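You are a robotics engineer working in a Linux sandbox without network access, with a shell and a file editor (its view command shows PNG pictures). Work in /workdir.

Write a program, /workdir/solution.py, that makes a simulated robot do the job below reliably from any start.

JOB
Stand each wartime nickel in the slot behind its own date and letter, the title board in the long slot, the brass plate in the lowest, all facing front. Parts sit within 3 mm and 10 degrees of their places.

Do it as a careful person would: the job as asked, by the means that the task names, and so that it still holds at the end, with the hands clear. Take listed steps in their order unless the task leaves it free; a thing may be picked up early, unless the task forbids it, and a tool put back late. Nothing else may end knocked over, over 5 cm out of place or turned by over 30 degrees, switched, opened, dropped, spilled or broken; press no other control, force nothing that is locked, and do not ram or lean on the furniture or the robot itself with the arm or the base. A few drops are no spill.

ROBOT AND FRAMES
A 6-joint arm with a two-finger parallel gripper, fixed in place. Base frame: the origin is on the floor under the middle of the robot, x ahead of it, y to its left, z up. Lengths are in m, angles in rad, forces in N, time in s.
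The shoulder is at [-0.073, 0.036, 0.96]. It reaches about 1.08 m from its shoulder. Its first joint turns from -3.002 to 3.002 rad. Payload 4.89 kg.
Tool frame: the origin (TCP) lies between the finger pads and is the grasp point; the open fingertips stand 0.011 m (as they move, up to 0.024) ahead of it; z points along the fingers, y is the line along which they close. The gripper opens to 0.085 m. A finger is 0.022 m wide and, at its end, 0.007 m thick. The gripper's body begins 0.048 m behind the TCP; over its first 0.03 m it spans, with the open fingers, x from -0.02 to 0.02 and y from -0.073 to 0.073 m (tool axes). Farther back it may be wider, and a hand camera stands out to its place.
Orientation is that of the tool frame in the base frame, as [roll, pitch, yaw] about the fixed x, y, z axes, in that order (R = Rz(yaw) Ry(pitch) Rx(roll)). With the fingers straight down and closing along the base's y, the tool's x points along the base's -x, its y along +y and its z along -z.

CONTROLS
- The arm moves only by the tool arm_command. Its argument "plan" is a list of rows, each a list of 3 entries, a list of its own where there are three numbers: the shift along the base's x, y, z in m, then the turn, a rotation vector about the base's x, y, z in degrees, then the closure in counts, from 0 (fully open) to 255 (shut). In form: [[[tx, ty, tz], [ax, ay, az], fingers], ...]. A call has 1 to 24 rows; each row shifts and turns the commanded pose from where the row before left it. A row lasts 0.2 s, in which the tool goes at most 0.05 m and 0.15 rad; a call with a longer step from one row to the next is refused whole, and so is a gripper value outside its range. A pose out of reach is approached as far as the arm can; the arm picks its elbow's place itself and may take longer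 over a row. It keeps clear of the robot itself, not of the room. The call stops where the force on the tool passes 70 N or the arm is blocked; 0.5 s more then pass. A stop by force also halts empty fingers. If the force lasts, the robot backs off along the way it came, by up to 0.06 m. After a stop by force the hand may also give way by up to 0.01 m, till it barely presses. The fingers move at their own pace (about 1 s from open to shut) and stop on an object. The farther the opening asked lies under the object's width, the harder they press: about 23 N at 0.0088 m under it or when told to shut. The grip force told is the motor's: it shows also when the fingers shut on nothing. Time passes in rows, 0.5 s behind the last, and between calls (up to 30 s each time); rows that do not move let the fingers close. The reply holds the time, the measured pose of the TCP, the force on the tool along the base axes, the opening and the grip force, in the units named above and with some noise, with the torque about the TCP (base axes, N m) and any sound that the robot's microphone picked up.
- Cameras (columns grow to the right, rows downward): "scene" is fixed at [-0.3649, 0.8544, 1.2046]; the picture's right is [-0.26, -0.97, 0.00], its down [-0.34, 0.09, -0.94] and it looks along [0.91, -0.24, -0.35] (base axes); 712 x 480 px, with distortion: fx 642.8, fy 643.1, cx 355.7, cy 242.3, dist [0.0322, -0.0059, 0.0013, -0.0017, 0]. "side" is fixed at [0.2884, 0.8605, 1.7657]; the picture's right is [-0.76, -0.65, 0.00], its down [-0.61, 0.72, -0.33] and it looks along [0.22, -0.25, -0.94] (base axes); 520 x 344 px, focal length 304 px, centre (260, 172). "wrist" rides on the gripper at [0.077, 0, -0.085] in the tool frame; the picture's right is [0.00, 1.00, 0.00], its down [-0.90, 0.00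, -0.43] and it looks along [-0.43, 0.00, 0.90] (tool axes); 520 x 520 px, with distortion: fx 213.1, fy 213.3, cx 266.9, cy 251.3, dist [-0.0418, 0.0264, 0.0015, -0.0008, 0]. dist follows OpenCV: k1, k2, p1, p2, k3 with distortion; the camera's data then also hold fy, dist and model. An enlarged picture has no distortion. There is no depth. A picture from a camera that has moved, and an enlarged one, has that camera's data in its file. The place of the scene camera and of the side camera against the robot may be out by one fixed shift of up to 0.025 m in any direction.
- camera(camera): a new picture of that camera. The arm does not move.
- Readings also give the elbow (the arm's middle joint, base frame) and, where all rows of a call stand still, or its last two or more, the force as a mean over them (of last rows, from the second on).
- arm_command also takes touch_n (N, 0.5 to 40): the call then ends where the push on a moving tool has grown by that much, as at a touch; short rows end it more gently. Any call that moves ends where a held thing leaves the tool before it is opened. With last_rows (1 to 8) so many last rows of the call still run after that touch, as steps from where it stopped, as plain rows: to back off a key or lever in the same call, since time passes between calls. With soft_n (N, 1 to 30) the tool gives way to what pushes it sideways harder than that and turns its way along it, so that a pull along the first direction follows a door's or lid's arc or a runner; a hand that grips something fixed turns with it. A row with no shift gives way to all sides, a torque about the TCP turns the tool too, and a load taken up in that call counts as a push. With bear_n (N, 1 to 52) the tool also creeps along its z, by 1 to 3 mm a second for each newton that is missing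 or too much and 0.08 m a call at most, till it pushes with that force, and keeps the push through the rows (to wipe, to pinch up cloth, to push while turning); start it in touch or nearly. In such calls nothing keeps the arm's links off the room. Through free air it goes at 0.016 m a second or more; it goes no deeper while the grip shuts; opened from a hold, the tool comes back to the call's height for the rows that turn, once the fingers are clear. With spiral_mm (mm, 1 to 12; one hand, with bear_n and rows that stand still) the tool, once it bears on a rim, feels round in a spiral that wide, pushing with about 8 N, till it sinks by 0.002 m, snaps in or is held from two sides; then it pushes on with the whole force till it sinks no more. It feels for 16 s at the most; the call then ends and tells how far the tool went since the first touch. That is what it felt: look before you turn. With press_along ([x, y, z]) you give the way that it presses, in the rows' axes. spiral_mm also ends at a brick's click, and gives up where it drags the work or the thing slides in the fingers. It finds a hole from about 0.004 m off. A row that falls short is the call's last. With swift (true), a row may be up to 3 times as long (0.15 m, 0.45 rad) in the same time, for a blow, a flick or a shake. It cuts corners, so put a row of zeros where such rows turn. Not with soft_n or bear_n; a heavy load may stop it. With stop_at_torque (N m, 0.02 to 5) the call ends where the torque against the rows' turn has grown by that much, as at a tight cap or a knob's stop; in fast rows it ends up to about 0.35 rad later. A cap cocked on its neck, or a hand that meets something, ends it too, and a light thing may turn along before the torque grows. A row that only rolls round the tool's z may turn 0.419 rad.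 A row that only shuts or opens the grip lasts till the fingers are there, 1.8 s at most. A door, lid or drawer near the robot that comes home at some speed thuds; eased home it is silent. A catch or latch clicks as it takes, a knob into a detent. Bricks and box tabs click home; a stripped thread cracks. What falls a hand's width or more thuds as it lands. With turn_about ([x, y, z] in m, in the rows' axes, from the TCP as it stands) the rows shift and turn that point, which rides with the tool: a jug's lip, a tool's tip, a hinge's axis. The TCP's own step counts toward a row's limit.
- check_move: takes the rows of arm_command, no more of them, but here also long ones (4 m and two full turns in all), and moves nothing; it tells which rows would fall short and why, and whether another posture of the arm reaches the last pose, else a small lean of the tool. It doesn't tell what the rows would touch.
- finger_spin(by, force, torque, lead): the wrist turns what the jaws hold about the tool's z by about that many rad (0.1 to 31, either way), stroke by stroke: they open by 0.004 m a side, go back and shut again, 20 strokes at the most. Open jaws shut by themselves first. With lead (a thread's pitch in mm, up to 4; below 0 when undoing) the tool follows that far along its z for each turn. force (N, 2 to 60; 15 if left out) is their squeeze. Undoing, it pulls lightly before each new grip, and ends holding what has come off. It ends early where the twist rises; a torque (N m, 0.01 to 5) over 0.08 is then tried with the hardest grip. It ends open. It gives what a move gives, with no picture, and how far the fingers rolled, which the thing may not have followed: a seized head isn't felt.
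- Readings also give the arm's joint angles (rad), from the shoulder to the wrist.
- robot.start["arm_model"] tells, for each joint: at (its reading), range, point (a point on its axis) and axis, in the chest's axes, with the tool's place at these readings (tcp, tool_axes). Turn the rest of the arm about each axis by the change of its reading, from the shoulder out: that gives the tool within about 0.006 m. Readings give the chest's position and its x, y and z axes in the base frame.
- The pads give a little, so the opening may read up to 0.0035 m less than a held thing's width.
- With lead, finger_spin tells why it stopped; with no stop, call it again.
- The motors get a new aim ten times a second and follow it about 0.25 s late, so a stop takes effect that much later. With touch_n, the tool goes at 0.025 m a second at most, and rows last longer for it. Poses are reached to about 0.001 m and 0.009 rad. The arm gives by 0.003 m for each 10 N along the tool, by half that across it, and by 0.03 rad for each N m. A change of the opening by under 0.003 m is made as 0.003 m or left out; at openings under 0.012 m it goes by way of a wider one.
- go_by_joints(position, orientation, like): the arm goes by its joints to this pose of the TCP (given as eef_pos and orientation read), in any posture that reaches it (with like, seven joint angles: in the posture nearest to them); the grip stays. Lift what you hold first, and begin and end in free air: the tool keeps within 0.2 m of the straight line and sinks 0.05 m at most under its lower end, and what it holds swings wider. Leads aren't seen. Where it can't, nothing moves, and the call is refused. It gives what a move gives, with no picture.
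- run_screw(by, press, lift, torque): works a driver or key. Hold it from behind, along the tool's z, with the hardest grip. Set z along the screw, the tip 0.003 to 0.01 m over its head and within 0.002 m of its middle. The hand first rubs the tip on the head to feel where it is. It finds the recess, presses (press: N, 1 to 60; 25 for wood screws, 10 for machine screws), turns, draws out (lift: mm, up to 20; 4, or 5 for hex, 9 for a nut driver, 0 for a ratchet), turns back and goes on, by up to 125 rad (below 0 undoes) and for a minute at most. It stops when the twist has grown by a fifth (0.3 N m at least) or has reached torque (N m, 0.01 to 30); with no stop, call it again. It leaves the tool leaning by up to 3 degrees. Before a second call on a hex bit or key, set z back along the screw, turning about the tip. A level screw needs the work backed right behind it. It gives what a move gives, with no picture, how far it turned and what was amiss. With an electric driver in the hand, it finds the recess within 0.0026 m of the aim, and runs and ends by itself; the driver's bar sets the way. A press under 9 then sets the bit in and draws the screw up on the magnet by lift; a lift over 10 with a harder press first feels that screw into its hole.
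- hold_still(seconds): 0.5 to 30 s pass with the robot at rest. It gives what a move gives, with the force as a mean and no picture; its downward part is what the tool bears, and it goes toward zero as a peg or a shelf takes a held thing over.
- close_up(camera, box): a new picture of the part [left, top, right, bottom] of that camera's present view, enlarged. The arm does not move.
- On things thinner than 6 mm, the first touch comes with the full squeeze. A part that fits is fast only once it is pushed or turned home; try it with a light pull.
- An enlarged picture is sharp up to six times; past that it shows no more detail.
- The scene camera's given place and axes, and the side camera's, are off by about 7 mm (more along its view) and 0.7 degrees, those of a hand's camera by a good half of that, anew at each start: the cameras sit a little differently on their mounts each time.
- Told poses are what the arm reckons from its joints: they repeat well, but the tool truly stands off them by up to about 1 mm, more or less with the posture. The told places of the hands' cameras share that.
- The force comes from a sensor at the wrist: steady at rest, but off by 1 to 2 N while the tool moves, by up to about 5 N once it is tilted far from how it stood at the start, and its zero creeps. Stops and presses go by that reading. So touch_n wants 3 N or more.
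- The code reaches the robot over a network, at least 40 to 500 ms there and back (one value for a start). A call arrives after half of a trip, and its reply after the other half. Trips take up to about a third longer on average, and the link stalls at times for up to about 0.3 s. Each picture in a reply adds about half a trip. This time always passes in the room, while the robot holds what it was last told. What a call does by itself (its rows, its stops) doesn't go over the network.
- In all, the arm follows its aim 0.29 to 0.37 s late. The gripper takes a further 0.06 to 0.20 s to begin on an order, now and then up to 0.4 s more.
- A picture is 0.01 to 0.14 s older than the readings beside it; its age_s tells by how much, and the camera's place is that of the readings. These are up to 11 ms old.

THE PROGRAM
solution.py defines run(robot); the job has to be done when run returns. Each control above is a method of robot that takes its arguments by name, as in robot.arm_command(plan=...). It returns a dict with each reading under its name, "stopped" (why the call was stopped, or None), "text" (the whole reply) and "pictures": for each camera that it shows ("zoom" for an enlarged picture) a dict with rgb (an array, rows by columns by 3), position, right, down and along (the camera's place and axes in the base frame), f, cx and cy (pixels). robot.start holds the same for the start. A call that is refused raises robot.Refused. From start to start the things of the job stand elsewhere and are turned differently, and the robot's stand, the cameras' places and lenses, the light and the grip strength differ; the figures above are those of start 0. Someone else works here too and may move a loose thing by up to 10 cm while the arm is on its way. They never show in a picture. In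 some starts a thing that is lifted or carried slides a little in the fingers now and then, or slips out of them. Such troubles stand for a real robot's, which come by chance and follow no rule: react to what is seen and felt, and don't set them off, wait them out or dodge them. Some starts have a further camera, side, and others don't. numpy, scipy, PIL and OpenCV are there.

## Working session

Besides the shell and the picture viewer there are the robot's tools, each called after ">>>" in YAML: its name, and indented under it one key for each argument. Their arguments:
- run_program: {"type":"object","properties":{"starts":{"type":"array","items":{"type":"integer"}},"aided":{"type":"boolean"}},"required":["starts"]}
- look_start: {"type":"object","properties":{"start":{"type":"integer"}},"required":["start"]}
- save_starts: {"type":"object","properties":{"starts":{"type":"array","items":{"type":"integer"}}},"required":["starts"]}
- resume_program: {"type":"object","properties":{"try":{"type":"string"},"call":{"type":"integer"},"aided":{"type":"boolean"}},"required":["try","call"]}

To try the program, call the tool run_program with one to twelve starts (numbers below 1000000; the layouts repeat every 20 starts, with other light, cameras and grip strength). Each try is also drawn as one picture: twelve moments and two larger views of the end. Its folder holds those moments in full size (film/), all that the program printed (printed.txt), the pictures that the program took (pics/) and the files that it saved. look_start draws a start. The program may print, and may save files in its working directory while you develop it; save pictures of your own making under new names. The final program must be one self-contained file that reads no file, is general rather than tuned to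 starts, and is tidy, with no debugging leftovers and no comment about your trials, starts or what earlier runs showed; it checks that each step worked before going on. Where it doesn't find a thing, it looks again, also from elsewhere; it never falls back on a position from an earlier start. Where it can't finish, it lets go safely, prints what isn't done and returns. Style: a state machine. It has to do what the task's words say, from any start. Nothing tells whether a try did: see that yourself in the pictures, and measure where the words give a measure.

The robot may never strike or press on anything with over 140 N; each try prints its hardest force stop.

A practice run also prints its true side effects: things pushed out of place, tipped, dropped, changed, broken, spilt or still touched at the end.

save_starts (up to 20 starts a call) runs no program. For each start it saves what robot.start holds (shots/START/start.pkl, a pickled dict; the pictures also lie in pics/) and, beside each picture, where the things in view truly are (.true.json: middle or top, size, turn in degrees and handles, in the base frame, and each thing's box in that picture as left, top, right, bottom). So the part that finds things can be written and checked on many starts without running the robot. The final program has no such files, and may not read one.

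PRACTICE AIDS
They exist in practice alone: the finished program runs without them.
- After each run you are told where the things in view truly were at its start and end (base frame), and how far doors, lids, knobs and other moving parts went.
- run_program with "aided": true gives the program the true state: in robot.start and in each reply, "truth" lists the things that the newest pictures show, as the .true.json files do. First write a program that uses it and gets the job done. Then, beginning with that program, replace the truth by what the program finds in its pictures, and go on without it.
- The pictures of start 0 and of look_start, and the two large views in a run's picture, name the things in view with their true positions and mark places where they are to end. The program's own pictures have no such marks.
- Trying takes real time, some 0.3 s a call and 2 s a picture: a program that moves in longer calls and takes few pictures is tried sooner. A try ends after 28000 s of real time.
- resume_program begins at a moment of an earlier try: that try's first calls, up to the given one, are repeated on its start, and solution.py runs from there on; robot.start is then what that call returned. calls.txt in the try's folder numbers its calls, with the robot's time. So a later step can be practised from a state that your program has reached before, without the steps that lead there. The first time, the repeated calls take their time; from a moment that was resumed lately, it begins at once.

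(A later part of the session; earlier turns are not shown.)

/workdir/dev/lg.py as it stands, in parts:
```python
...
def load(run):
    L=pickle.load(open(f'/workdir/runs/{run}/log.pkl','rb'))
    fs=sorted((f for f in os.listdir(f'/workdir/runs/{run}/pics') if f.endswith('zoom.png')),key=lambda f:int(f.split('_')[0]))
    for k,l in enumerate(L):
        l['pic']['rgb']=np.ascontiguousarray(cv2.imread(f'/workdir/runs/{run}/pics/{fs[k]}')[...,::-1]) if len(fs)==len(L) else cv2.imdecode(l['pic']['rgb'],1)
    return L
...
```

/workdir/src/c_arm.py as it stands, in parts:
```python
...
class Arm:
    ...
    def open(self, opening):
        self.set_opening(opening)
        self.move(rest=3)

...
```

View /workdir/m.png

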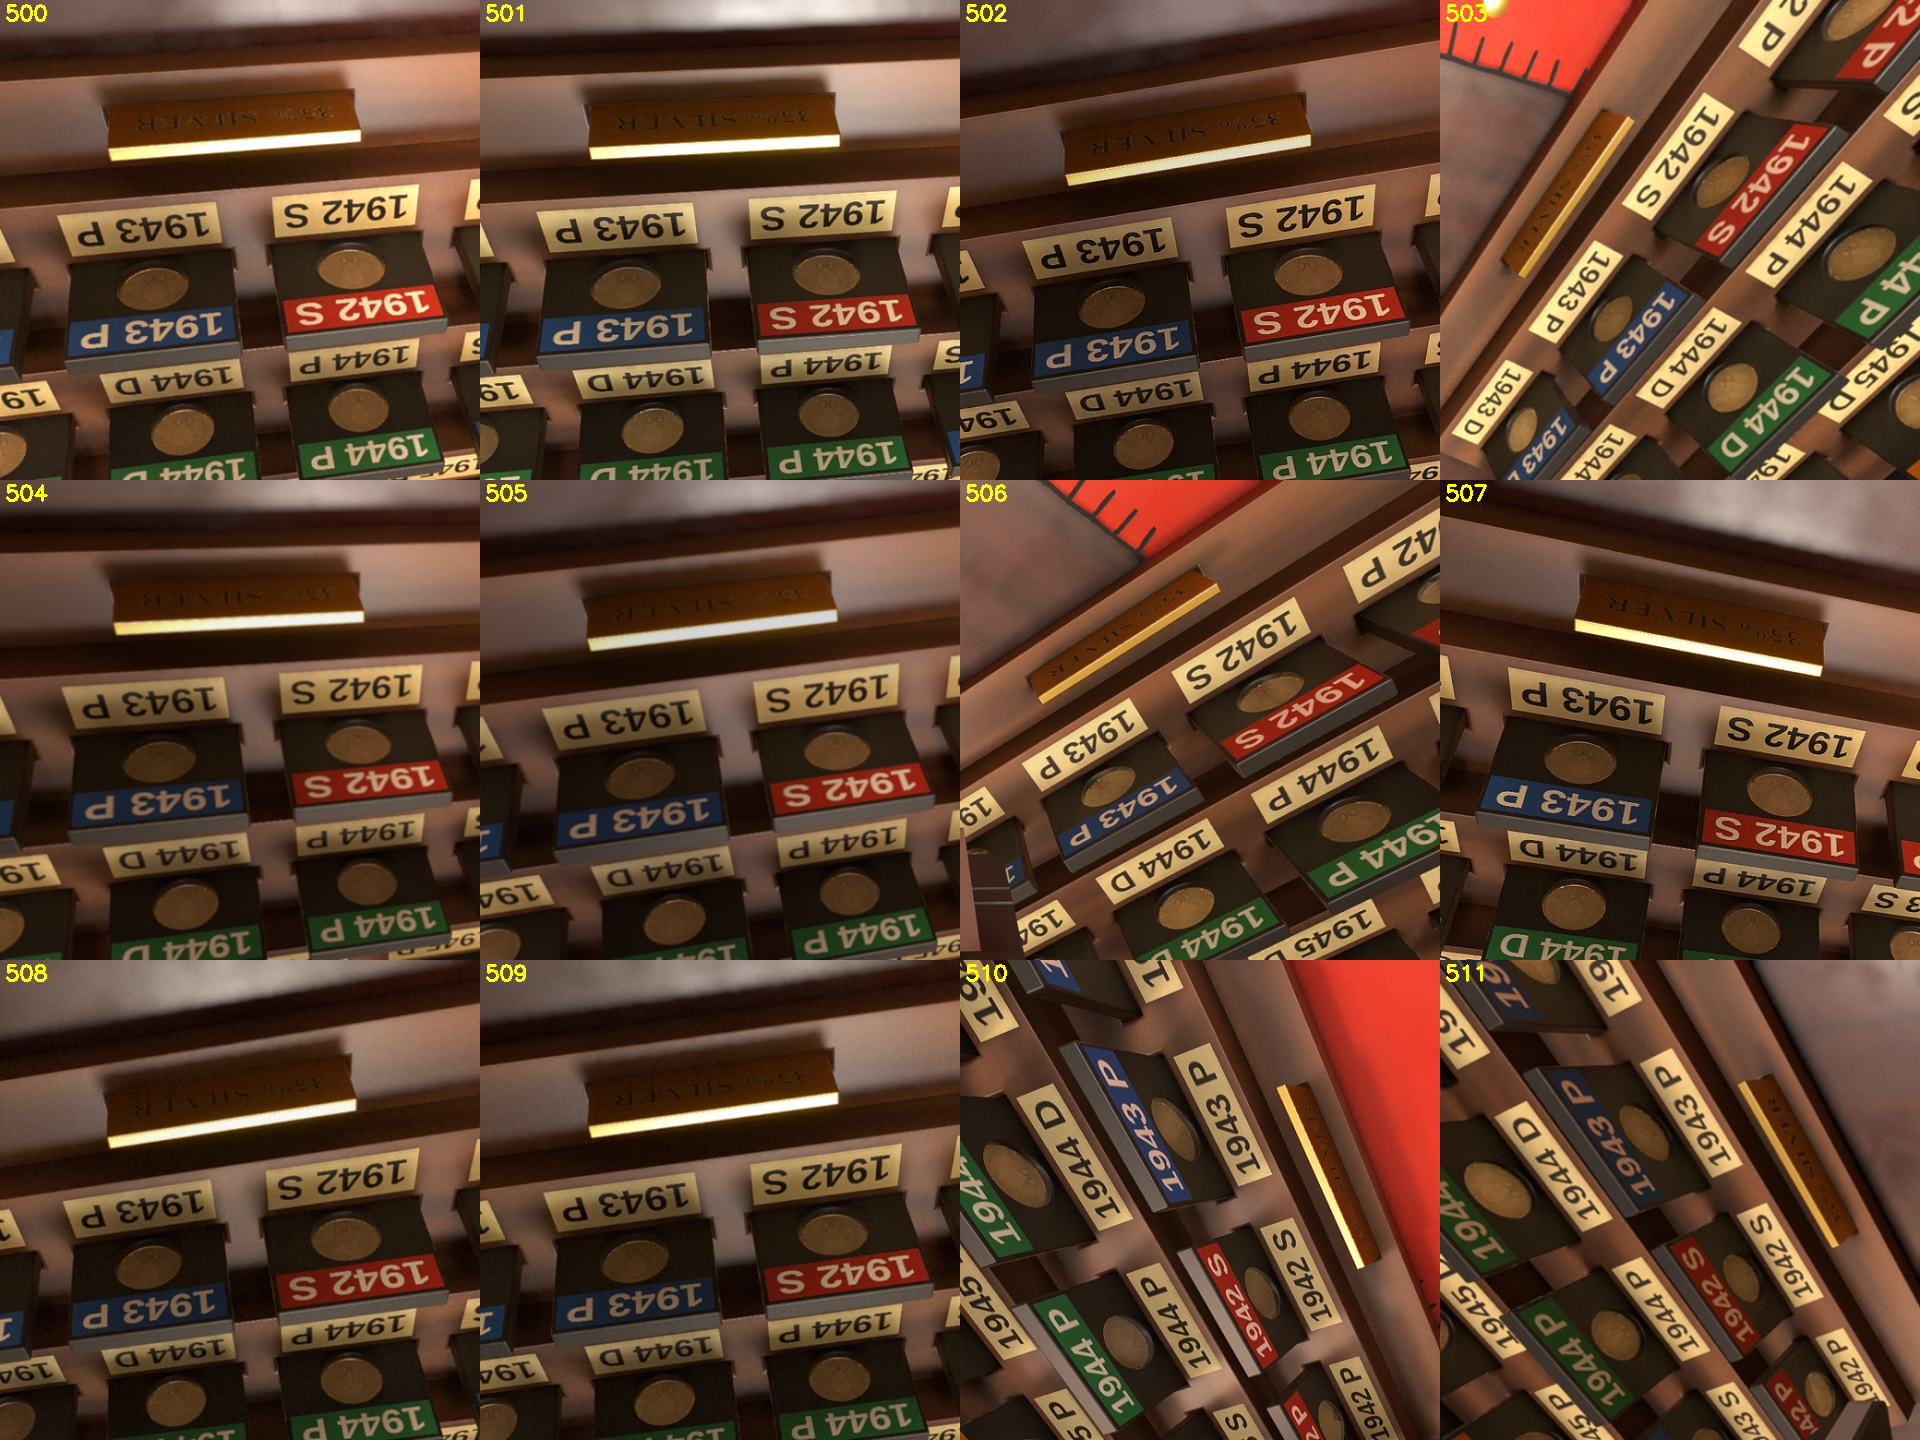

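```bash
cd /workdir && cat src/zz_dev.py; cat dev/sm.py; grep -n -B8 -A12 "put_back" runs/033_start442/dev.txt | cut -c1-220 | head -120
```

```text
# ======== DEV HOOK (not in final) ========
import pickle as _pk, traceback as _tb, time as _time
np.set_printoptions(precision=1, suppress=True, linewidth=200)
_T0 = _time.time(); _LOG = []; _F = open("dev.txt", "w") if __name__ != "solution" else None
def dbg(*a): print(*a, file=_F, flush=True)
class _Spy:
    def __init__(s, r): s.r = r; s.start = r.start; s.Refused = r.Refused; s.n = 0; s.truth = {}; s.last = r.start; s.job = None; s.state = ""; s.t = 0
    def __getattr__(s, name):
        def call(**kw):
            if s.n > 2500 or _time.time() - _T0 > 3600: raise SystemError("dev budget spent")
            try: rep = getattr(s.r, name)(**kw)
            except s.r.Refused as e: dbg("   REFUSED", s.n, str(e)[:300]); s.n += 1; raise
            s.n += 1
            if "time" in rep: s.last = rep; s.t = rep["time"]
            if rep.get("stopped") and "as much as was asked" not in rep["stopped"]: dbg("   STOP", s.n, s.state, rep["stopped"][:110], np.array(rep["eef_pos"]) * 1000, rep["force"])
            for line in rep["text"].split("\n"):
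                if any(k in line for k in ("sound", "heard", "short")): dbg("   TEXT", s.n, line[:160])
            if rep.get("pictures"):
                j = s.job; s.things = rep.get("truth"); r = j.room
                pic = dict(list(rep["pictures"].values())[0]); pic["rgb"] = cv2.imencode(".jpg", pic["rgb"], [1, 97])[1]
                _LOG.append(dict(n=s.n, pic=pic, state=s.state, tool=j.arm.tool, mount=j.eye.mount, stand=r.stand, table=r.table, part=j.part and j.part.name,
                                 parts={p.name: {k: getattr(p, k) for k in ("pose", "rest", "last", "berth", "shade", "moved", "placed", "mouth")} for p in r.parts},
                                 in_hand=j.in_hand, truth=rep.get("truth"), opening=j.arm.opening))
            return rep
        return call
def _near(spy, frame, key):
    T = [t for t in (getattr(spy, "things", None) or []) if key in t["name"]]
    if not T or frame is None: return ""
    t = min(T, key=lambda t: np.linalg.norm(np.array(t["centre"]) - frame[:3, 3]))
    e = (frame[:3, 3] - t["centre"]) @ frame[:3, :3] * 1000
    return f"err{e} yaw{(bearing(frame[:, 0]) / DEG - t['yaw'] + 180) % 360 - 180:.1f} tilt{math.degrees(math.acos(min(1, frame[2, 2]))):.0f}/{t['tilt']}"
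_KEY = lambda p: "holder" if p.kind is HOLDER else p.name
def run(robot):
    spy = _Spy(robot); job = Job(spy); spy.job = job; room = job.room
    push0 = job.push
    def push(goal, force, soft=True):
        gap = push0(goal, force, soft); d = inverse(job.target) @ job.arm.tool @ job.in_hand
        dbg(f"    push {force:.0f}N gap {gap * 1000:.1f} at{d[:3, 3] * 1000} rot{turn_between(np.eye(4), d) / DEG}", spy.last["force"], spy.last["moment"]); return gap
    job.push = push
    fo0 = fit_outline
    def fo(*a):
        F, sc = fo0(*a); dbg(f"    outline {sc:.2f} {F[:3, 3] * 1000}"); return F, sc
    globals()["fit_outline"] = fo
    np0 = room.note_part
    def npart(part, frame, views):
        q = np0(part, frame, views); d = inverse(room.seat_of(q)) @ frame
        dbg(f"    noted {q.name} placed={q.placed} seen{len(views)}", f"{d[:3, 3] * 1000} {turn_between(np.eye(4), d) / DEG}" if room.in_stand(frame) else f"at{frame[:3, 3] * 1000} up{-frame[2, 1]:.2f}", _near(spy, frame, _KEY(q))); return q
    room.note_part = npart
    state = globals().get("_first", lambda j: j.find_stand)(job)
    try:
        for _ in range(500):
            if not state: break
            name = spy.state = state.__name__; t0 = _time.process_time(); n0 = spy.n
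            state = job.step(state); p = job.part; extra = ""
            if name in ("calibrate",): extra = f"mount{job.eye.mount * 1000} table {room.table:.4f}"
            if name in ("calibrate", "sight_slot", "find_stand") and room.stand is not None: extra += " " + _near(spy, room.stand @ pose([0, 0, .035]), "stand") + f" {room.stand[:3, 3] * 1000} {bearing(room.stand[:, 0]) / DEG:.2f}"
            if name == "inspect": extra = f"leads {np.median(job.leads, axis=0) * 1000}"
            if name == "survey": extra = "missing " + str([q.name for q in room.parts if q.pose is None and not q.placed])
            if name == "choose" and p: extra = p.name
            if name == "sight_part": extra = _near(spy, p.pose, _KEY(p))
            if name == "take" and job.in_hand is not None: g = job.grasp; extra = f"{'F' if g.by_faces else 'E' if g.force == 12 else 'C'} cost={g.cost:.1f} z={g.tool[:3, 2]} tilt={math.degrees(math.acos(min(1, -job.arm.tool[2, 2]))):.0f} spare={job.arm.posture(job.arm.tool)[0] * 1000:.0f} w={job.arm.opening}"
            if name not in ("lift", "release", "choose") or not state or state.__name__ not in ("sight_slot", "verify", "sight_part"):
                dbg(f"[{n0}-{spy.n} t{spy.t:.0f} c{_time.process_time() - t0:.1f}] {name} {p.name if p else ''} {extra}")
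    except Exception:
        dbg(_tb.format_exc()); raise
    finally:
        _pk.dump(_LOG, open("log.pkl", "wb"))
import sys,glob,re
for d in sorted(glob.glob(f"/workdir/runs/{sys.argv[1]}_start*"),key=lambda d:int(d.split("start")[1])):
    L=open(d+"/dev.txt").read().split("\n"); print("==",d.split("_")[-1],open(d+"/printed.txt").read().strip()[:80], "gaps"," ".join(l.split()[3] for l in L if l.startswith("    push")))
    for l in L:
        if re.search(r"STOP|REFUSED|TEXT|feel_about|put_back|lay_down|\] search|placed=False|regain|straighten|Trace|Error|INJECT|\] take [^=]*$|shove",l) or len(re.findall("survey|find_stand|calibrate",l)) and not l.startswith(("[0-","[2-","[3-")) and int(l[1:].split("-")[0])>25:
            print(re.sub(r"the commanded pose is now the measured one|placed=False","",l)[:int(sys.argv[2]) if len(sys.argv)>2 else 125])
141-    push 7N gap 7.5 at[-0.3 -1.6  7.8] rot[-0.7 -0.6  0.1] [1.0, 0.6, 5.8] [0.02, 0.04, -0.14]
142-    push 7N gap 7.3 at[0.3 3.  7.9] rot[-1.5  0.4  0. ] [-0.2, 0.1, 5.9] [-0.01, -0.03, -0.13]
143-    push 7N gap 7.5 at[-1.7  0.5  7.7] rot[-0.6  1.1  0.3] [0.7, 0.6, 5.2] [-0.04, -0.07, -0.02]
144-    push 7N gap 6.6 at[1.4 0.1 6.9] rot[-0.8 -0.   0.3] [0.8, 0.8, 5.6] [0.07, -0.05, 0.02]
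145-    push 7N gap 7.7 at[-0.2 -3.5  8. ] rot[-0.7  0.2 -0. ] [0.7, 1.0, 6.3] [0.02, -0.01, -0.12]
146-    push 7N gap 7.9 at[-0.5  5.   8.1] rot[-0.5  0.3  0. ] [1.0, 1.2, 5.4] [-0.02, 0.02, -0.1]
147-    push 7N gap 8.0 at[ 0.2 -5.   8.1] rot[-0.4  0.2  0.1] [0.4, 1.0, 5.9] [0.01, -0.01, -0.13]
148-[449-548 t1174 c0.6] feel_about 1944 S 
149:[548-555 t1197 c0.0] put_back 1944 S 
150-    outline 0.71 [629.4 455.4 766.7]
151-    noted 1944 S placed=False seen0 at[629.4 455.4 766.7] up-1.00 err[-0.2 -1.4 -0.6] yaw0.4 tilt91/95
152-[555-563 t1214 c2.2] search 1944 S 
153-[563-563 t1214 c0.0] sight_part 1944 S err[-0.2 -1.4 -0.6] yaw0.4 tilt91/95
154-[563-569 t1241 c1.2] take 1944 S C cost=9.5 z=[-0.5 -0.9 -0. ] tilt=34 spare=314 w=0.0502
155-[570-573 t1252 c1.6] sight_slot 1944 S  err[-0.5  0.6  0.3] yaw-0.3 tilt0/0 [535.1 632.8 760.3] -42.27
156-    push 7N gap 7.3 at[7.7 0.8 0.7] rot[ 0.2 -1.2  1.1] [-1.4, -1.2, 6.3] [-0.04, -0.03, -0.26]
157-[573-579 t1269 c0.0] insert 1944 S 
158-[579-581 t1274 c1.8] sight_slot 1944 S  err[-0.7  0.7  0.2] yaw-0.3 tilt0/0 [535.  633.  760.2] -42.25
159-    push 7N gap 7.3 at[ 7.6 -0.1 -0. ] rot[-0.2  0.2  0.6] [0.6, 1.2, 5.0] [-0.05, -0.05, -0.12]
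160-[581-587 t1290 c0.0] insert 1944 S 
161-    push 11N gap 7.9 at[8.  8.  0.2] rot[-0.1 -0.4  0.3] [0.9, 1.0, 9.7] [0.23, 0.06, -0.11]
--
171-    push 7N gap 7.7 at[ 8.1 -1.5  0.1] rot[0.1 0.2 0.8] [0.4, 0.9, 6.5] [0.04, -0.08, -0.12]
172-    push 7N gap 7.6 at[7.8 2.6 0.3] rot[ 0.2 -0.7  0.4] [2.4, -0.2, 5.5] [0.01, -0.07, -0.13]
173-    push 7N gap 7.5 at[7.8 0.7 1.9] rot[-0.7 -0.3  0.7] [0.4, 1.1, 4.7] [0.01, -0.08, -0.14]
174-    push 7N gap 7.4 at[ 7.6  0.6 -1.9] rot[ 0.1 -1.4  0.5] [1.1, 0.3, 6.4] [0.06, -0.06, -0.17]
175-    push 7N gap 7.5 at[ 7.8 -2.6 -0.4] rot[0.3 0.  0.8] [0.7, 1.1, 5.3] [0.09, -0.07, -0.12]
176-    push 7N gap 7.4 at[7.9 4.6 0.5] rot[ 0.5 -0.6  1.5] [1.0, 0.9, 6.4] [0.06, -0.09, -0.18]
177-    push 7N gap 7.7 at[ 7.9 -5.2  0.5] rot[ 0.2 -0.6  0.3] [0.6, 1.1, 4.6] [-0.04, -0.15, -0.13]
178-[587-692 t1476 c0.6] feel_about 1944 S 
179:[692-700 t1502 c0.0] put_back 1944 S 
180-    outline 0.71 [629.  454.9 766.2]
181-    noted 1944 S placed=False seen0 at[629.  454.9 766.2] up-1.00 err[-0.8 -1.9 -0.2] yaw0.2 tilt92/95
182-[700-709 t1521 c2.1] search 1944 S 
183-[709-709 t1521 c0.0] sight_part 1944 S err[-0.8 -1.9 -0.2] yaw0.2 tilt92/95
184-[709-722 t1557 c1.4] take 1944 S C cost=9.5 z=[ 0.  -0.9 -0.5] tilt=32 spare=122 w=0.0502
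185-[723-723 t1558 c1.7] sight_slot 1944 S  err[-0.7  0.7  0.2] yaw-0.3 tilt0/0 [535.  633.  760.2] -42.25
186-[723-730 t1581 c0.1] lay_down 1944 S 
187-    outline 0.69 [764.  388.4 793. ]
188-    noted 1944 S placed=False seen1 at[763.9 389.  792.9] up0.01 err[ 0.7 -0.8 -0.1] yaw-0.2 tilt1/0
189-[730-741 t1614 c3.0] search 1944 S 
190-[741-741 t1614 c0.0] sight_part 1944 S err[ 0.7 -0.8 -0.1] yaw-0.2 tilt1/0
191-[741-747 t1634 c0.1] take 1944 S F cost=0.0 z=[ 0.  0. -1.] tilt=0 spare=118 w=0.0065
```

```bash
cd /workdir && sed -n 105,141p runs/033_start442/dev.txt | cut -c1-200; for s in 448 451 452; do echo == $s; grep -v "^    push" runs/033_start$s/dev.txt | grep -B9 -A3 "put_back" | cut -c1-170; done
```

```text
[359-361 t788 c0.1] sight_part 1944 D err[ 0.  -0.7  0.1] yaw-0.4 tilt0/0
[361-373 t810 c0.1] take 1944 D F cost=0.0 z=[ 0.  0. -1.] tilt=1 spare=47 w=0.0065
[374-376 t817 c0.2] sight_slot 1944 D  err[-0.5  0.5  0.1] yaw-0.2 tilt0/0 [535.  632.7 760.1] -42.22
    push 12N gap 0.1 at[ 0.  -0.8  0.1] rot[-0.5  0.2 -0.4] [1.4, 0.2, 12.3] [0.15, 0.2, 0.0]
[376-381 t832 c0.0] insert 1944 D 
    noted 1944 D placed=True seen1 [ 0.2 -0.2 -1.1] [-0.1  0.2  0. ] err[-0.   1.2 -1. ] yaw-0.2 tilt0/0
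[384-386 t841 c0.3] verify 1944 D 
[386-388 t844 c0.1] sight_part 1944 S err[0.4 0.2 0.1] yaw0.1 tilt1/0
[388-396 t861 c0.1] take 1944 S F cost=0.0 z=[ 0.  0. -1.] tilt=1 spare=172 w=0.0065
   TEXT 398 heard: thud
    INJECT drop 1944 S sight_slot [144.6  -6.9 188.3]
[397-398 t866 c0.0] sight_slot 1944 S  err[-0.4  0.5  0.1] yaw-0.3 tilt0/0 [535.1 632.6 760.1] -42.29
[398-398 t866 c0.0] lose 1944 S 
[398-398 t866 c0.0] choose 1944 S 1944 S
    outline 0.71 [628.3 456.  767.1]
    outline 0.71 [628.3 456.4 766.5]
    noted 1944 S placed=False seen0 at[628.3 456.4 766.5] up-1.00 err[-0.2 -0.5 -0.6] yaw-0.1 tilt91/95
[398-416 t910 c4.2] search 1944 S 
[416-416 t910 c0.0] sight_part 1944 S err[-0.2 -0.5 -0.6] yaw-0.1 tilt91/95
[416-428 t944 c1.6] take 1944 S C cost=8.8 z=[ 0.  -0.9 -0.5] tilt=31 spare=129 w=0.0502
[429-431 t952 c1.6] sight_slot 1944 S  err[-0.4  0.7  0.3] yaw-0.2 tilt0/0 [535.2 632.7 760.3] -42.24
    push 7N gap 6.5 at[0.  0.4 6.9] rot[-1.1  0.3  0.5] [1.4, 0.6, 5.9] [0.03, -0.02, 0.03]
[431-440 t972 c0.1] insert 1944 S 
[440-442 t977 c1.7] sight_slot 1944 S  err[-0.5  0.6  0.3] yaw-0.2 tilt0/0 [535.1 632.8 760.3] -42.24
    push 7N gap 6.8 at[-0.2  0.4  7. ] rot[-0.5 -0.1  0.5] [1.5, 0.3, 5.7] [-0.02, 0.05, 0.04]
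[442-449 t996 c0.0] insert 1944 S 
    push 11N gap 7.7 at[0.3 7.7 7.9] rot[-0.5  0.3 -0.4] [0.7, 1.6, 10.4] [0.02, -0.08, -0.13]
    push 7N gap 6.3 at[-0.2 -0.2  6.5] rot[-0.5 -0.4  1.4] [1.2, 0.1, 5.5] [-0.02, -0.08, -0.03]
    push 7N gap 7.7 at[ 0.1 -1.9  8. ] rot[-0.8 -0.3 -0. ] [0.7, 1.0, 6.5] [0.05, -0.01, -0.11]
    push 7N gap 7.5 at[-0.3  2.5  7.8] rot[-0.9  0.6  0. ] [1.1, 0.7, 5.6] [0.02, -0.01, -0.03]
    push 7N gap 7.3 at[-2.1  0.3  7.7] rot[-1.   0.8  0.4] [0.6, 1.0, 5.4] [-0.11, -0.07, -0.11]
    push 7N gap 6.7 at[1.8 0.4 7. ] rot[-0.9  0.8  0.2] [1.7, 0.4, 5.3] [0.02, 0.05, -0.02]
    push 7N gap 7.6 at[ 0.4 -3.1  7.9] rot[-0.8  0.3 -0.2] [0.9, 1.3, 6.1] [-0.01, 0.03, -0.12]
    push 7N gap 7.9 at[0.4 3.9 8.1] rot[-0.5  0.3  0.3] [1.1, 1.2, 5.4] [0.01, 0.07, -0.07]
    push 7N gap 7.7 at[ 0.3 -5.7  8. ] rot[-0.8  0.3 -0.2] [0.6, 0.7, 6.2] [0.01, 0.02, -0.1]
    push 7N gap 6.5 at[-0.2  0.1  6.7] rot[-0.6 -0.   0.4] [1.0, 0.3, 6.0] [-0.02, 0.04, 0.01]
    push 7N gap 7.5 at[-0.3 -1.6  7.8] rot[-0.7 -0.6  0.1] [1.0, 0.6, 5.8] [0.02, 0.04, -0.14]
== 448
    noted 1945 D placed=False seen4 at[438.6 661.1 767.3] up0.99 err[-0.2  0.8  1.1] yaw0.6 tilt85/88
[56-66 t171 c2.5] search 1945 D 
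[66-66 t171 c0.0] sight_part 1945 D err[-0.2  0.8  1.1] yaw0.6 tilt85/88
[66-75 t202 c0.8] take 1945 D C cost=8.8 z=[0.6 0.8 0. ] tilt=29 spare=141 w=0.0504
[76-78 t210 c1.1] sight_slot 1945 D  err[-0.4  1.2  0.6] yaw0.4 tilt0/0 [568.4 570.2 760.6] -40.63
[78-87 t229 c0.1] insert 1945 D 
[87-89 t233 c1.1] sight_slot 1945 D  err[-0.3  1.1  0.5] yaw0.3 tilt0/0 [568.4 570.1 760.5] -40.66
[89-95 t248 c0.0] insert 1945 D 
[95-187 t425 c0.7] feel_about 1945 D 
[187-195 t449 c0.0] put_back 1945 D 
    outline 0.67 [439.3 660.9 767.3]
    noted 1945 D placed=False seen4 at[440.4 662.1 767.8] up0.99 err[-0.5  0.4  1. ] yaw0.2 tilt86/88
[195-205 t478 c1.9] search 1945 D 
[205-205 t478 c0.0] sight_part 1945 D err[-0.5  0.4  1. ] yaw0.2 tilt86/88
[205-214 t508 c0.8] take 1945 D C cost=8.8 z=[0.5 0.9 0. ] tilt=22 spare=151 w=0.05
[215-217 t515 c1.0] sight_slot 1945 D  err[-0.3  1.   0.7] yaw0.4 tilt0/0 [568.3 570.  760.7] -40.62
[217-226 t535 c0.0] insert 1945 D 
[226-228 t539 c0.9] sight_slot 1945 D  err[-0.4  1.2  0.6] yaw0.4 tilt0/0 [568.4 570.3 760.6] -40.61
[228-237 t559 c0.0] insert 1945 D 
[237-314 t711 c0.6] feel_about 1945 D 
[314-322 t735 c0.0] put_back 1945 D 
    outline 0.69 [439.9 661.5 767.3]
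    noted 1945 D placed=False seen4 at[441.1 663.  767.2] up0.98 err[0.2 0.9 1.4] yaw0.2 tilt84/88
[322-330 t752 c2.5] search 1945 D 
[330-330 t752 c0.0] sight_part 1945 D err[0.2 0.9 1.4] yaw0.2 tilt84/88
[330-343 t788 c0.9] take 1945 D C cost=9.5 z=[0.6 0.8 0. ] tilt=30 spare=138 w=0.05
[344-346 t796 c1.0] sight_slot 1945 D  err[-0.4  1.2  0.7] yaw0.4 tilt0/0 [568.4 570.2 760.7] -40.63
[346-355 t816 c0.0] insert 1945 D 
[355-357 t820 c1.1] sight_slot 1945 D  err[-0.5  1.3  0.6] yaw0.4 tilt0/0 [568.4 570.3 760.6] -40.62
[357-366 t838 c0.0] insert 1945 D 
[366-447 t997 c0.5] feel_about 1945 D 
[447-456 t1024 c0.0] put_back 1945 D 
    outline 0.67 [440.6 663.3 766.8]
    noted 1945 D placed=False seen4 at[441.8 664.1 767.8] up0.99 err[-0.1  0.3  1.3] yaw0.9 tilt88/88
[456-465 t1048 c2.3] search 1945 D 
== 451
    noted 1942 S placed=False seen0 at[648.1 474.9 776.4] up-0.97 err[-0.6 -0.8 -0.9] yaw0.3 tilt88/90
[177-283 t674 c22.7] search 1942 S 
[283-283 t674 c0.0] sight_part 1942 S err[-0.6 -0.8 -0.9] yaw0.3 tilt88/90
[283-292 t704 c1.8] take 1942 S C cost=9.5 z=[ 0.6 -0.8  0. ] tilt=23 spare=43 w=0.05
[293-295 t712 c1.7] sight_slot 1942 S  err[1.5 0.3 0.6] yaw0.2 tilt1/1 [530.1 641.3 761.6] 61.24
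[295-304 t731 c0.0] insert 1942 S 
[304-306 t736 c1.7] sight_slot 1942 S  err[1.1 0.  0.6] yaw0.2 tilt1/1 [530.1 640.7 761.6] 61.24
[306-315 t754 c0.0] insert 1942 S 
[315-406 t913 c0.5] feel_about 1942 S 
[406-414 t936 c0.0] put_back 1942 S 
    outline 0.70 [647.8 473.9 775.9]
    noted 1942 S placed=False seen0 at[647.8 473.9 775.9] up-0.97 err[-0.2 -1.2 -0.6] yaw-0.3 tilt88/90
[414-422 t951 c2.5] search 1942 S 
== 452
    noted 1944 D placed=False seen4 at[269.8 903.  776.8] up0.97 err[-1.   0.5  0.4] yaw0.4 tilt88/90
[541-558 t1258 c5.6] search 1944 D 
[558-558 t1258 c0.0] sight_part 1944 D err[-1.   0.5  0.4] yaw0.4 tilt88/90
[558-568 t1294 c2.2] take 1944 D C cost=9.5 z=[0.8 0.6 0. ] tilt=39 spare=87 w=0.0501
[569-572 t1305 c2.0] sight_slot 1944 D  err[-0.2 -1.6  0.4] yaw0.0 tilt0/0 [483.6 643.2 760.4] -50.97
[572-578 t1321 c0.0] insert 1944 D 
[578-580 t1325 c1.9] sight_slot 1944 D  err[-0.5 -1.6  0.6] yaw0.0 tilt0/0 [483.4 643.4 760.6] -50.97
[580-589 t1344 c0.0] insert 1944 D 
[589-690 t1519 c0.7] feel_about 1944 D 
[690-698 t1542 c0.0] put_back 1944 D 
    outline 0.73 [270.6 902.3 775.5]
    noted 1944 D placed=False seen4 at[270.1 903.5 776.3] up0.97 err[-0.5  0.8  0.8] yaw0.1 tilt87/90
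[698-708 t1564 c2.3] search 1944 D 
[708-708 t1564 c0.0] sight_part 1944 D err[-0.5  0.8  0.8] yaw0.1 tilt87/90
[708-714 t1592 c1.3] take 1944 D C cost=9.5 z=[0.7 0.7 0. ] tilt=32 spare=80 w=0.0501
[715-718 t1603 c1.5] sight_slot 1944 D  err[-0.4 -1.8  0.5] yaw0.0 tilt0/0 [483.4 643.2 760.5] -50.95
[718-723 t1617 c0.0] insert 1944 D 
[723-725 t1622 c1.5] sight_slot 1944 D  err[-0.5 -1.6  0.4] yaw0.0 tilt0/0 [483.5 643.4 760.4] -50.96
[725-734 t1641 c0.0] insert 1944 D 
[734-830 t1809 c0.5] feel_about 1944 D 
[830-838 t1833 c0.0] put_back 1944 D 
    outline 0.73 [271.4 903.4 775.5]
    noted 1944 D placed=False seen4 at[270.9 904.6 776.4] up0.97 err[-0.9 -0.2  1. ] yaw0.1 tilt88/90
[838-848 t1853 c1.8] search 1944 D 
[848-848 t1853 c0.0] sight_part 1944 D err[-0.9 -0.2  1. ] yaw0.1 tilt88/90
[848-861 t1889 c1.2] take 1944 D C cost=9.5 z=[0.9 0.5 0. ] tilt=47 spare=90 w=0.0501
[862-865 t1900 c1.4] sight_slot 1944 D  err[-0.4 -1.4  0.6] yaw0.0 tilt0/0 [483.7 643.5 760.6] -50.96
[865-874 t1918 c0.0] insert 1944 D 
[874-876 t1922 c1.3] sight_slot 1944 D  err[-0.5 -1.7  0.4] yaw0.1 tilt0/0 [483.3 643.4 760.4] -50.94
[876-881 t1936 c0.0] insert 1944 D 
[881-969 t2093 c0.5] feel_about 1944 D 
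[969-977 t2117 c0.0] put_back 1944 D 
    outline 0.74 [270.9 904.5 775.6]
    noted 1944 D placed=False seen4 at[270.3 905.8 776.5] up0.97 err[-1.7 -0.2  0.4] yaw0.4 tilt88/90
[977-986 t2136 c1.9] search 1944 D 
```

```bash
cd /workdir && cat > dev/inhand.py <<'E'
import sys,pickle,glob,numpy as np,math
np.set_printoptions(precision=1,suppress=True,linewidth=200)
for d in sys.argv[1:]:
    L=pickle.load(open(d+'/log.pkl','rb'))
    for e in L:
        if e['in_hand'] is None or not e['truth']: continue
        ih=e['in_hand']
        if abs(ih[1,1])>0.5: continue
        F=e['tool']@ih
        T=[t for t in e['truth'] if 'holder' in t['name']]
        if not T: continue
        t=min(T,key=lambda t:np.linalg.norm(np.array(t['centre'])-F[:3,3]))
        err=(np.array(t['centre'])-F[:3,3])
        if np.linalg.norm(err)>0.03: print(d[-3:],e['n'],'not in view'); continue
        print(d[-3:],e['n'],e['part'],'true-est in tool',err@e['tool'][:3,:3]*1000,'in part',err@F[:3,:3]*1000,'est yaw',round(math.degrees(math.atan2(F[1,0],F[0,0])),1),'tilt',round(math.degrees(math.acos(F[2,2])),1),{k:t[k] for k in t if k not in('name','centre','box')})
E
python3 dev/inhand.py runs/033_start442 runs/033_start448 runs/033_start451 runs/033_start452 | cut -c1-300
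```

```text
442 431 1944 S true-est in tool [-0.  -0.4 -1.1] in part [-0.4  0.9  0.6] est yaw 137.9 tilt 59.7 {'size': [0.05, 0.006, 0.05], 'yaw': 136.0, 'tilt': 61, 'foot_top_z': [0.903, 0.935]}
442 442 1944 S true-est in tool [-0.4 -0.1 -1.2] in part [-0.1  0.8  0.9] est yaw 137.8 tilt 60.2 {'size': [0.05, 0.006, 0.05], 'yaw': 136.0, 'tilt': 62, 'foot_top_z': [0.903, 0.935]}
442 573 1944 S true-est in tool [ 0.1 -1.2 -1.8] in part [0.8 1.6 1.2] est yaw 47.8 tilt 90.2 {'size': [0.05, 0.006, 0.05], 'yaw': 49.0, 'tilt': 95, 'foot_top_z': [0.895, 0.93]}
442 581 1944 S true-est in tool [-0.3 -0.9 -1.4] in part [0.9 1.1 0.9] est yaw 47.7 tilt 90.0 {'size': [0.05, 0.006, 0.05], 'yaw': 49.0, 'tilt': 94, 'foot_top_z': [0.897, 0.931]}
442 818 not in view
448 78 1945 D true-est in tool [1.4 0.4 0.7] in part [ 1.6 -0.3 -0.4] est yaw -130.7 tilt 90.0 {'size': [0.05, 0.006, 0.05], 'yaw': -133.0, 'tilt': 94, 'foot_top_z': [0.894, 0.934]}
448 89 1945 D true-est in tool [1.3 0.6 1. ] in part [ 1.6  0.  -0.6] est yaw -131.1 tilt 90.0 {'size': [0.05, 0.006, 0.05], 'yaw': -134.0, 'tilt': 94, 'foot_top_z': [0.895, 0.935]}
448 217 1945 D true-est in tool [0.9 1.  0.6] in part [ 1.1  0.  -1. ] est yaw -130.8 tilt 90.0 {'size': [0.05, 0.006, 0.05], 'yaw': -132.0, 'tilt': 93, 'foot_top_z': [0.9, 0.933]}
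448 228 1945 D true-est in tool [0.1 0.6 1.2] in part [ 0.6  1.  -0.6] est yaw -130.8 tilt 90.5 {'size': [0.05, 0.006, 0.05], 'yaw': -132.0, 'tilt': 93, 'foot_top_z': [0.901, 0.934]}
448 346 1945 D true-est in tool [0.8 0.6 0.3] in part [ 0.8 -0.3 -0.6] est yaw -130.5 tilt 89.9 {'size': [0.05, 0.006, 0.05], 'yaw': -132.0, 'tilt': 94, 'foot_top_z': [0.89, 0.929]}
448 357 1945 D true-est in tool [0.8 1.  0.4] in part [ 0.9 -0.2 -1. ] est yaw -131.0 tilt 90.2 {'size': [0.05, 0.006, 0.05], 'yaw': -132.0, 'tilt': 94, 'foot_top_z': [0.89, 0.929]}
448 478 1945 D true-est in tool [1.5 0.4 0.8] in part [ 1.7 -0.1 -0.4] est yaw -130.6 tilt 90.1 {'size': [0.05, 0.006, 0.05], 'yaw': -131.0, 'tilt': 90, 'foot_top_z': [0.904, 0.935]}
448 978 not in view
451 295 1942 S true-est in tool [ 1.8  0.5 -0.3] in part [1.3 1.4 0.5] est yaw -28.5 tilt 90.2 {'size': [0.05, 0.006, 0.05], 'yaw': -29.0, 'tilt': 92, 'foot_top_z': [0.892, 0.929]}
451 306 1942 S true-est in tool [ 2.2 -0.1  0.3] in part [ 2.   1.1 -0.1] est yaw -28.5 tilt 90.3 {'size': [0.05, 0.006, 0.05], 'yaw': -29.0, 'tilt': 92, 'foot_top_z': [0.894, 0.932]}
451 431 1942 S true-est in tool [ 1.3  0.5 -0.4] in part [1.  1.  0.5] est yaw -28.6 tilt 90.5 {'size': [0.05, 0.006, 0.05], 'yaw': -29.0, 'tilt': 92, 'foot_top_z': [0.899, 0.931]}
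451 442 1942 S true-est in tool [ 5.5 -0.5  2. ] in part [ 5.8  1.  -0.5] est yaw -28.9 tilt 89.9 {'size': [0.05, 0.006, 0.05], 'yaw': -29.0, 'tilt': 90, 'foot_top_z': [0.898, 0.928]}
451 767 1944 D true-est in tool [ 0.9  0.4 -0.4] in part [0.4 0.1 0.9] est yaw -118.9 tilt 60.2 {'size': [0.05, 0.006, 0.05], 'yaw': -119.0, 'tilt': 61, 'foot_top_z': [0.902, 0.931]}
451 1403 not in view
452 115 1945 P true-est in tool [-0.9 -0.1  0.4] in part [ 0.6 -0.8  0.1] est yaw 38.8 tilt 90.1 {'size': [0.05, 0.006, 0.05], 'yaw': 38.0, 'tilt': 92, 'foot_top_z': [0.9, 0.933]}
452 123 1945 P true-est in tool [-1.  -0.4  0.4] in part [ 0.7 -0.8  0.4] est yaw 39.1 tilt 90.1 {'size': [0.05, 0.006, 0.05], 'yaw': 39.0, 'tilt': 92, 'foot_top_z': [0.9, 0.932]}
452 353 1945 S true-est in tool [ 0.2 -0.9  0.3] in part [ 0.9  0.2 -0.4] est yaw -51.0 tilt 59.9 {'size': [0.05, 0.006, 0.05], 'yaw': -52.0, 'tilt': 62, 'foot_top_z': [0.9, 0.93]}
452 512 1944 P true-est in tool [-0.2 -0.2 -0.2] in part [ 0.2 -0.1  0.2] est yaw -51.1 tilt 60.3 {'size': [0.05, 0.006, 0.05], 'yaw': -51.0, 'tilt': 62, 'foot_top_z': [0.902, 0.932]}
452 572 1944 D true-est in tool [0.5 0.8 1.2] in part [ 1.2  0.4 -0.8] est yaw -140.6 tilt 89.8 {'size': [0.05, 0.006, 0.05], 'yaw': -143.0, 'tilt': 92, 'foot_top_z': [0.886, 0.931]}
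452 580 1944 D true-est in tool [0.2 0.  1.5] in part [ 1.3  0.8 -0. ] est yaw -140.9 tilt 89.8 {'size': [0.05, 0.006, 0.05], 'yaw': -143.0, 'tilt': 92, 'foot_top_z': [0.888, 0.933]}
452 718 1944 D true-est in tool [ 0.4 -0.6  0.2] in part [ 0.4 -0.2  0.6] est yaw -140.2 tilt 89.6 {'size': [0.05, 0.006, 0.05], 'yaw': -142.0, 'tilt': 92, 'foot_top_z': [0.889, 0.931]}
452 725 1944 D true-est in tool [-0.2  0.3  1. ] in part [ 0.5  0.9 -0.3] est yaw -140.9 tilt 89.9 {'size': [0.05, 0.006, 0.05], 'yaw': -142.0, 'tilt': 92, 'foot_top_z': [0.888, 0.929]}
452 865 1944 D true-est in tool [-0.  -0.7  0.4] in part [0.4 0.3 0.7] est yaw -141.4 tilt 90.3 {'size': [0.05, 0.006, 0.05], 'yaw': -143.0, 'tilt': 92, 'foot_top_z': [0.888, 0.936]}
452 876 1944 D true-est in tool [0.3 0.1 1.1] in part [ 1.1  0.2 -0.1] est yaw -140.7 tilt 90.0 {'size': [0.05, 0.006, 0.05], 'yaw': -142.0, 'tilt': 92, 'foot_top_z': [0.888, 0.936]}
452 1002 1944 D true-est in tool [-0.3 -0.2  0.8] in part [0.4 0.8 0.2] est yaw -140.6 tilt 89.8 {'size': [0.05, 0.006, 0.05], 'yaw': -141.0, 'tilt': 92, 'foot_top_z': [0.89, 0.931]}
452 1011 1944 D true-est in tool [ 0.3 -0.5  0.9] in part [0.8 0.5 0.5] est yaw -141.1 tilt 90.2 {'size': [0.05, 0.006, 0.05], 'yaw': -142.0, 'tilt': 92, 'foot_top_z': [0.891, 0.932]}
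452 1153 not in view
```

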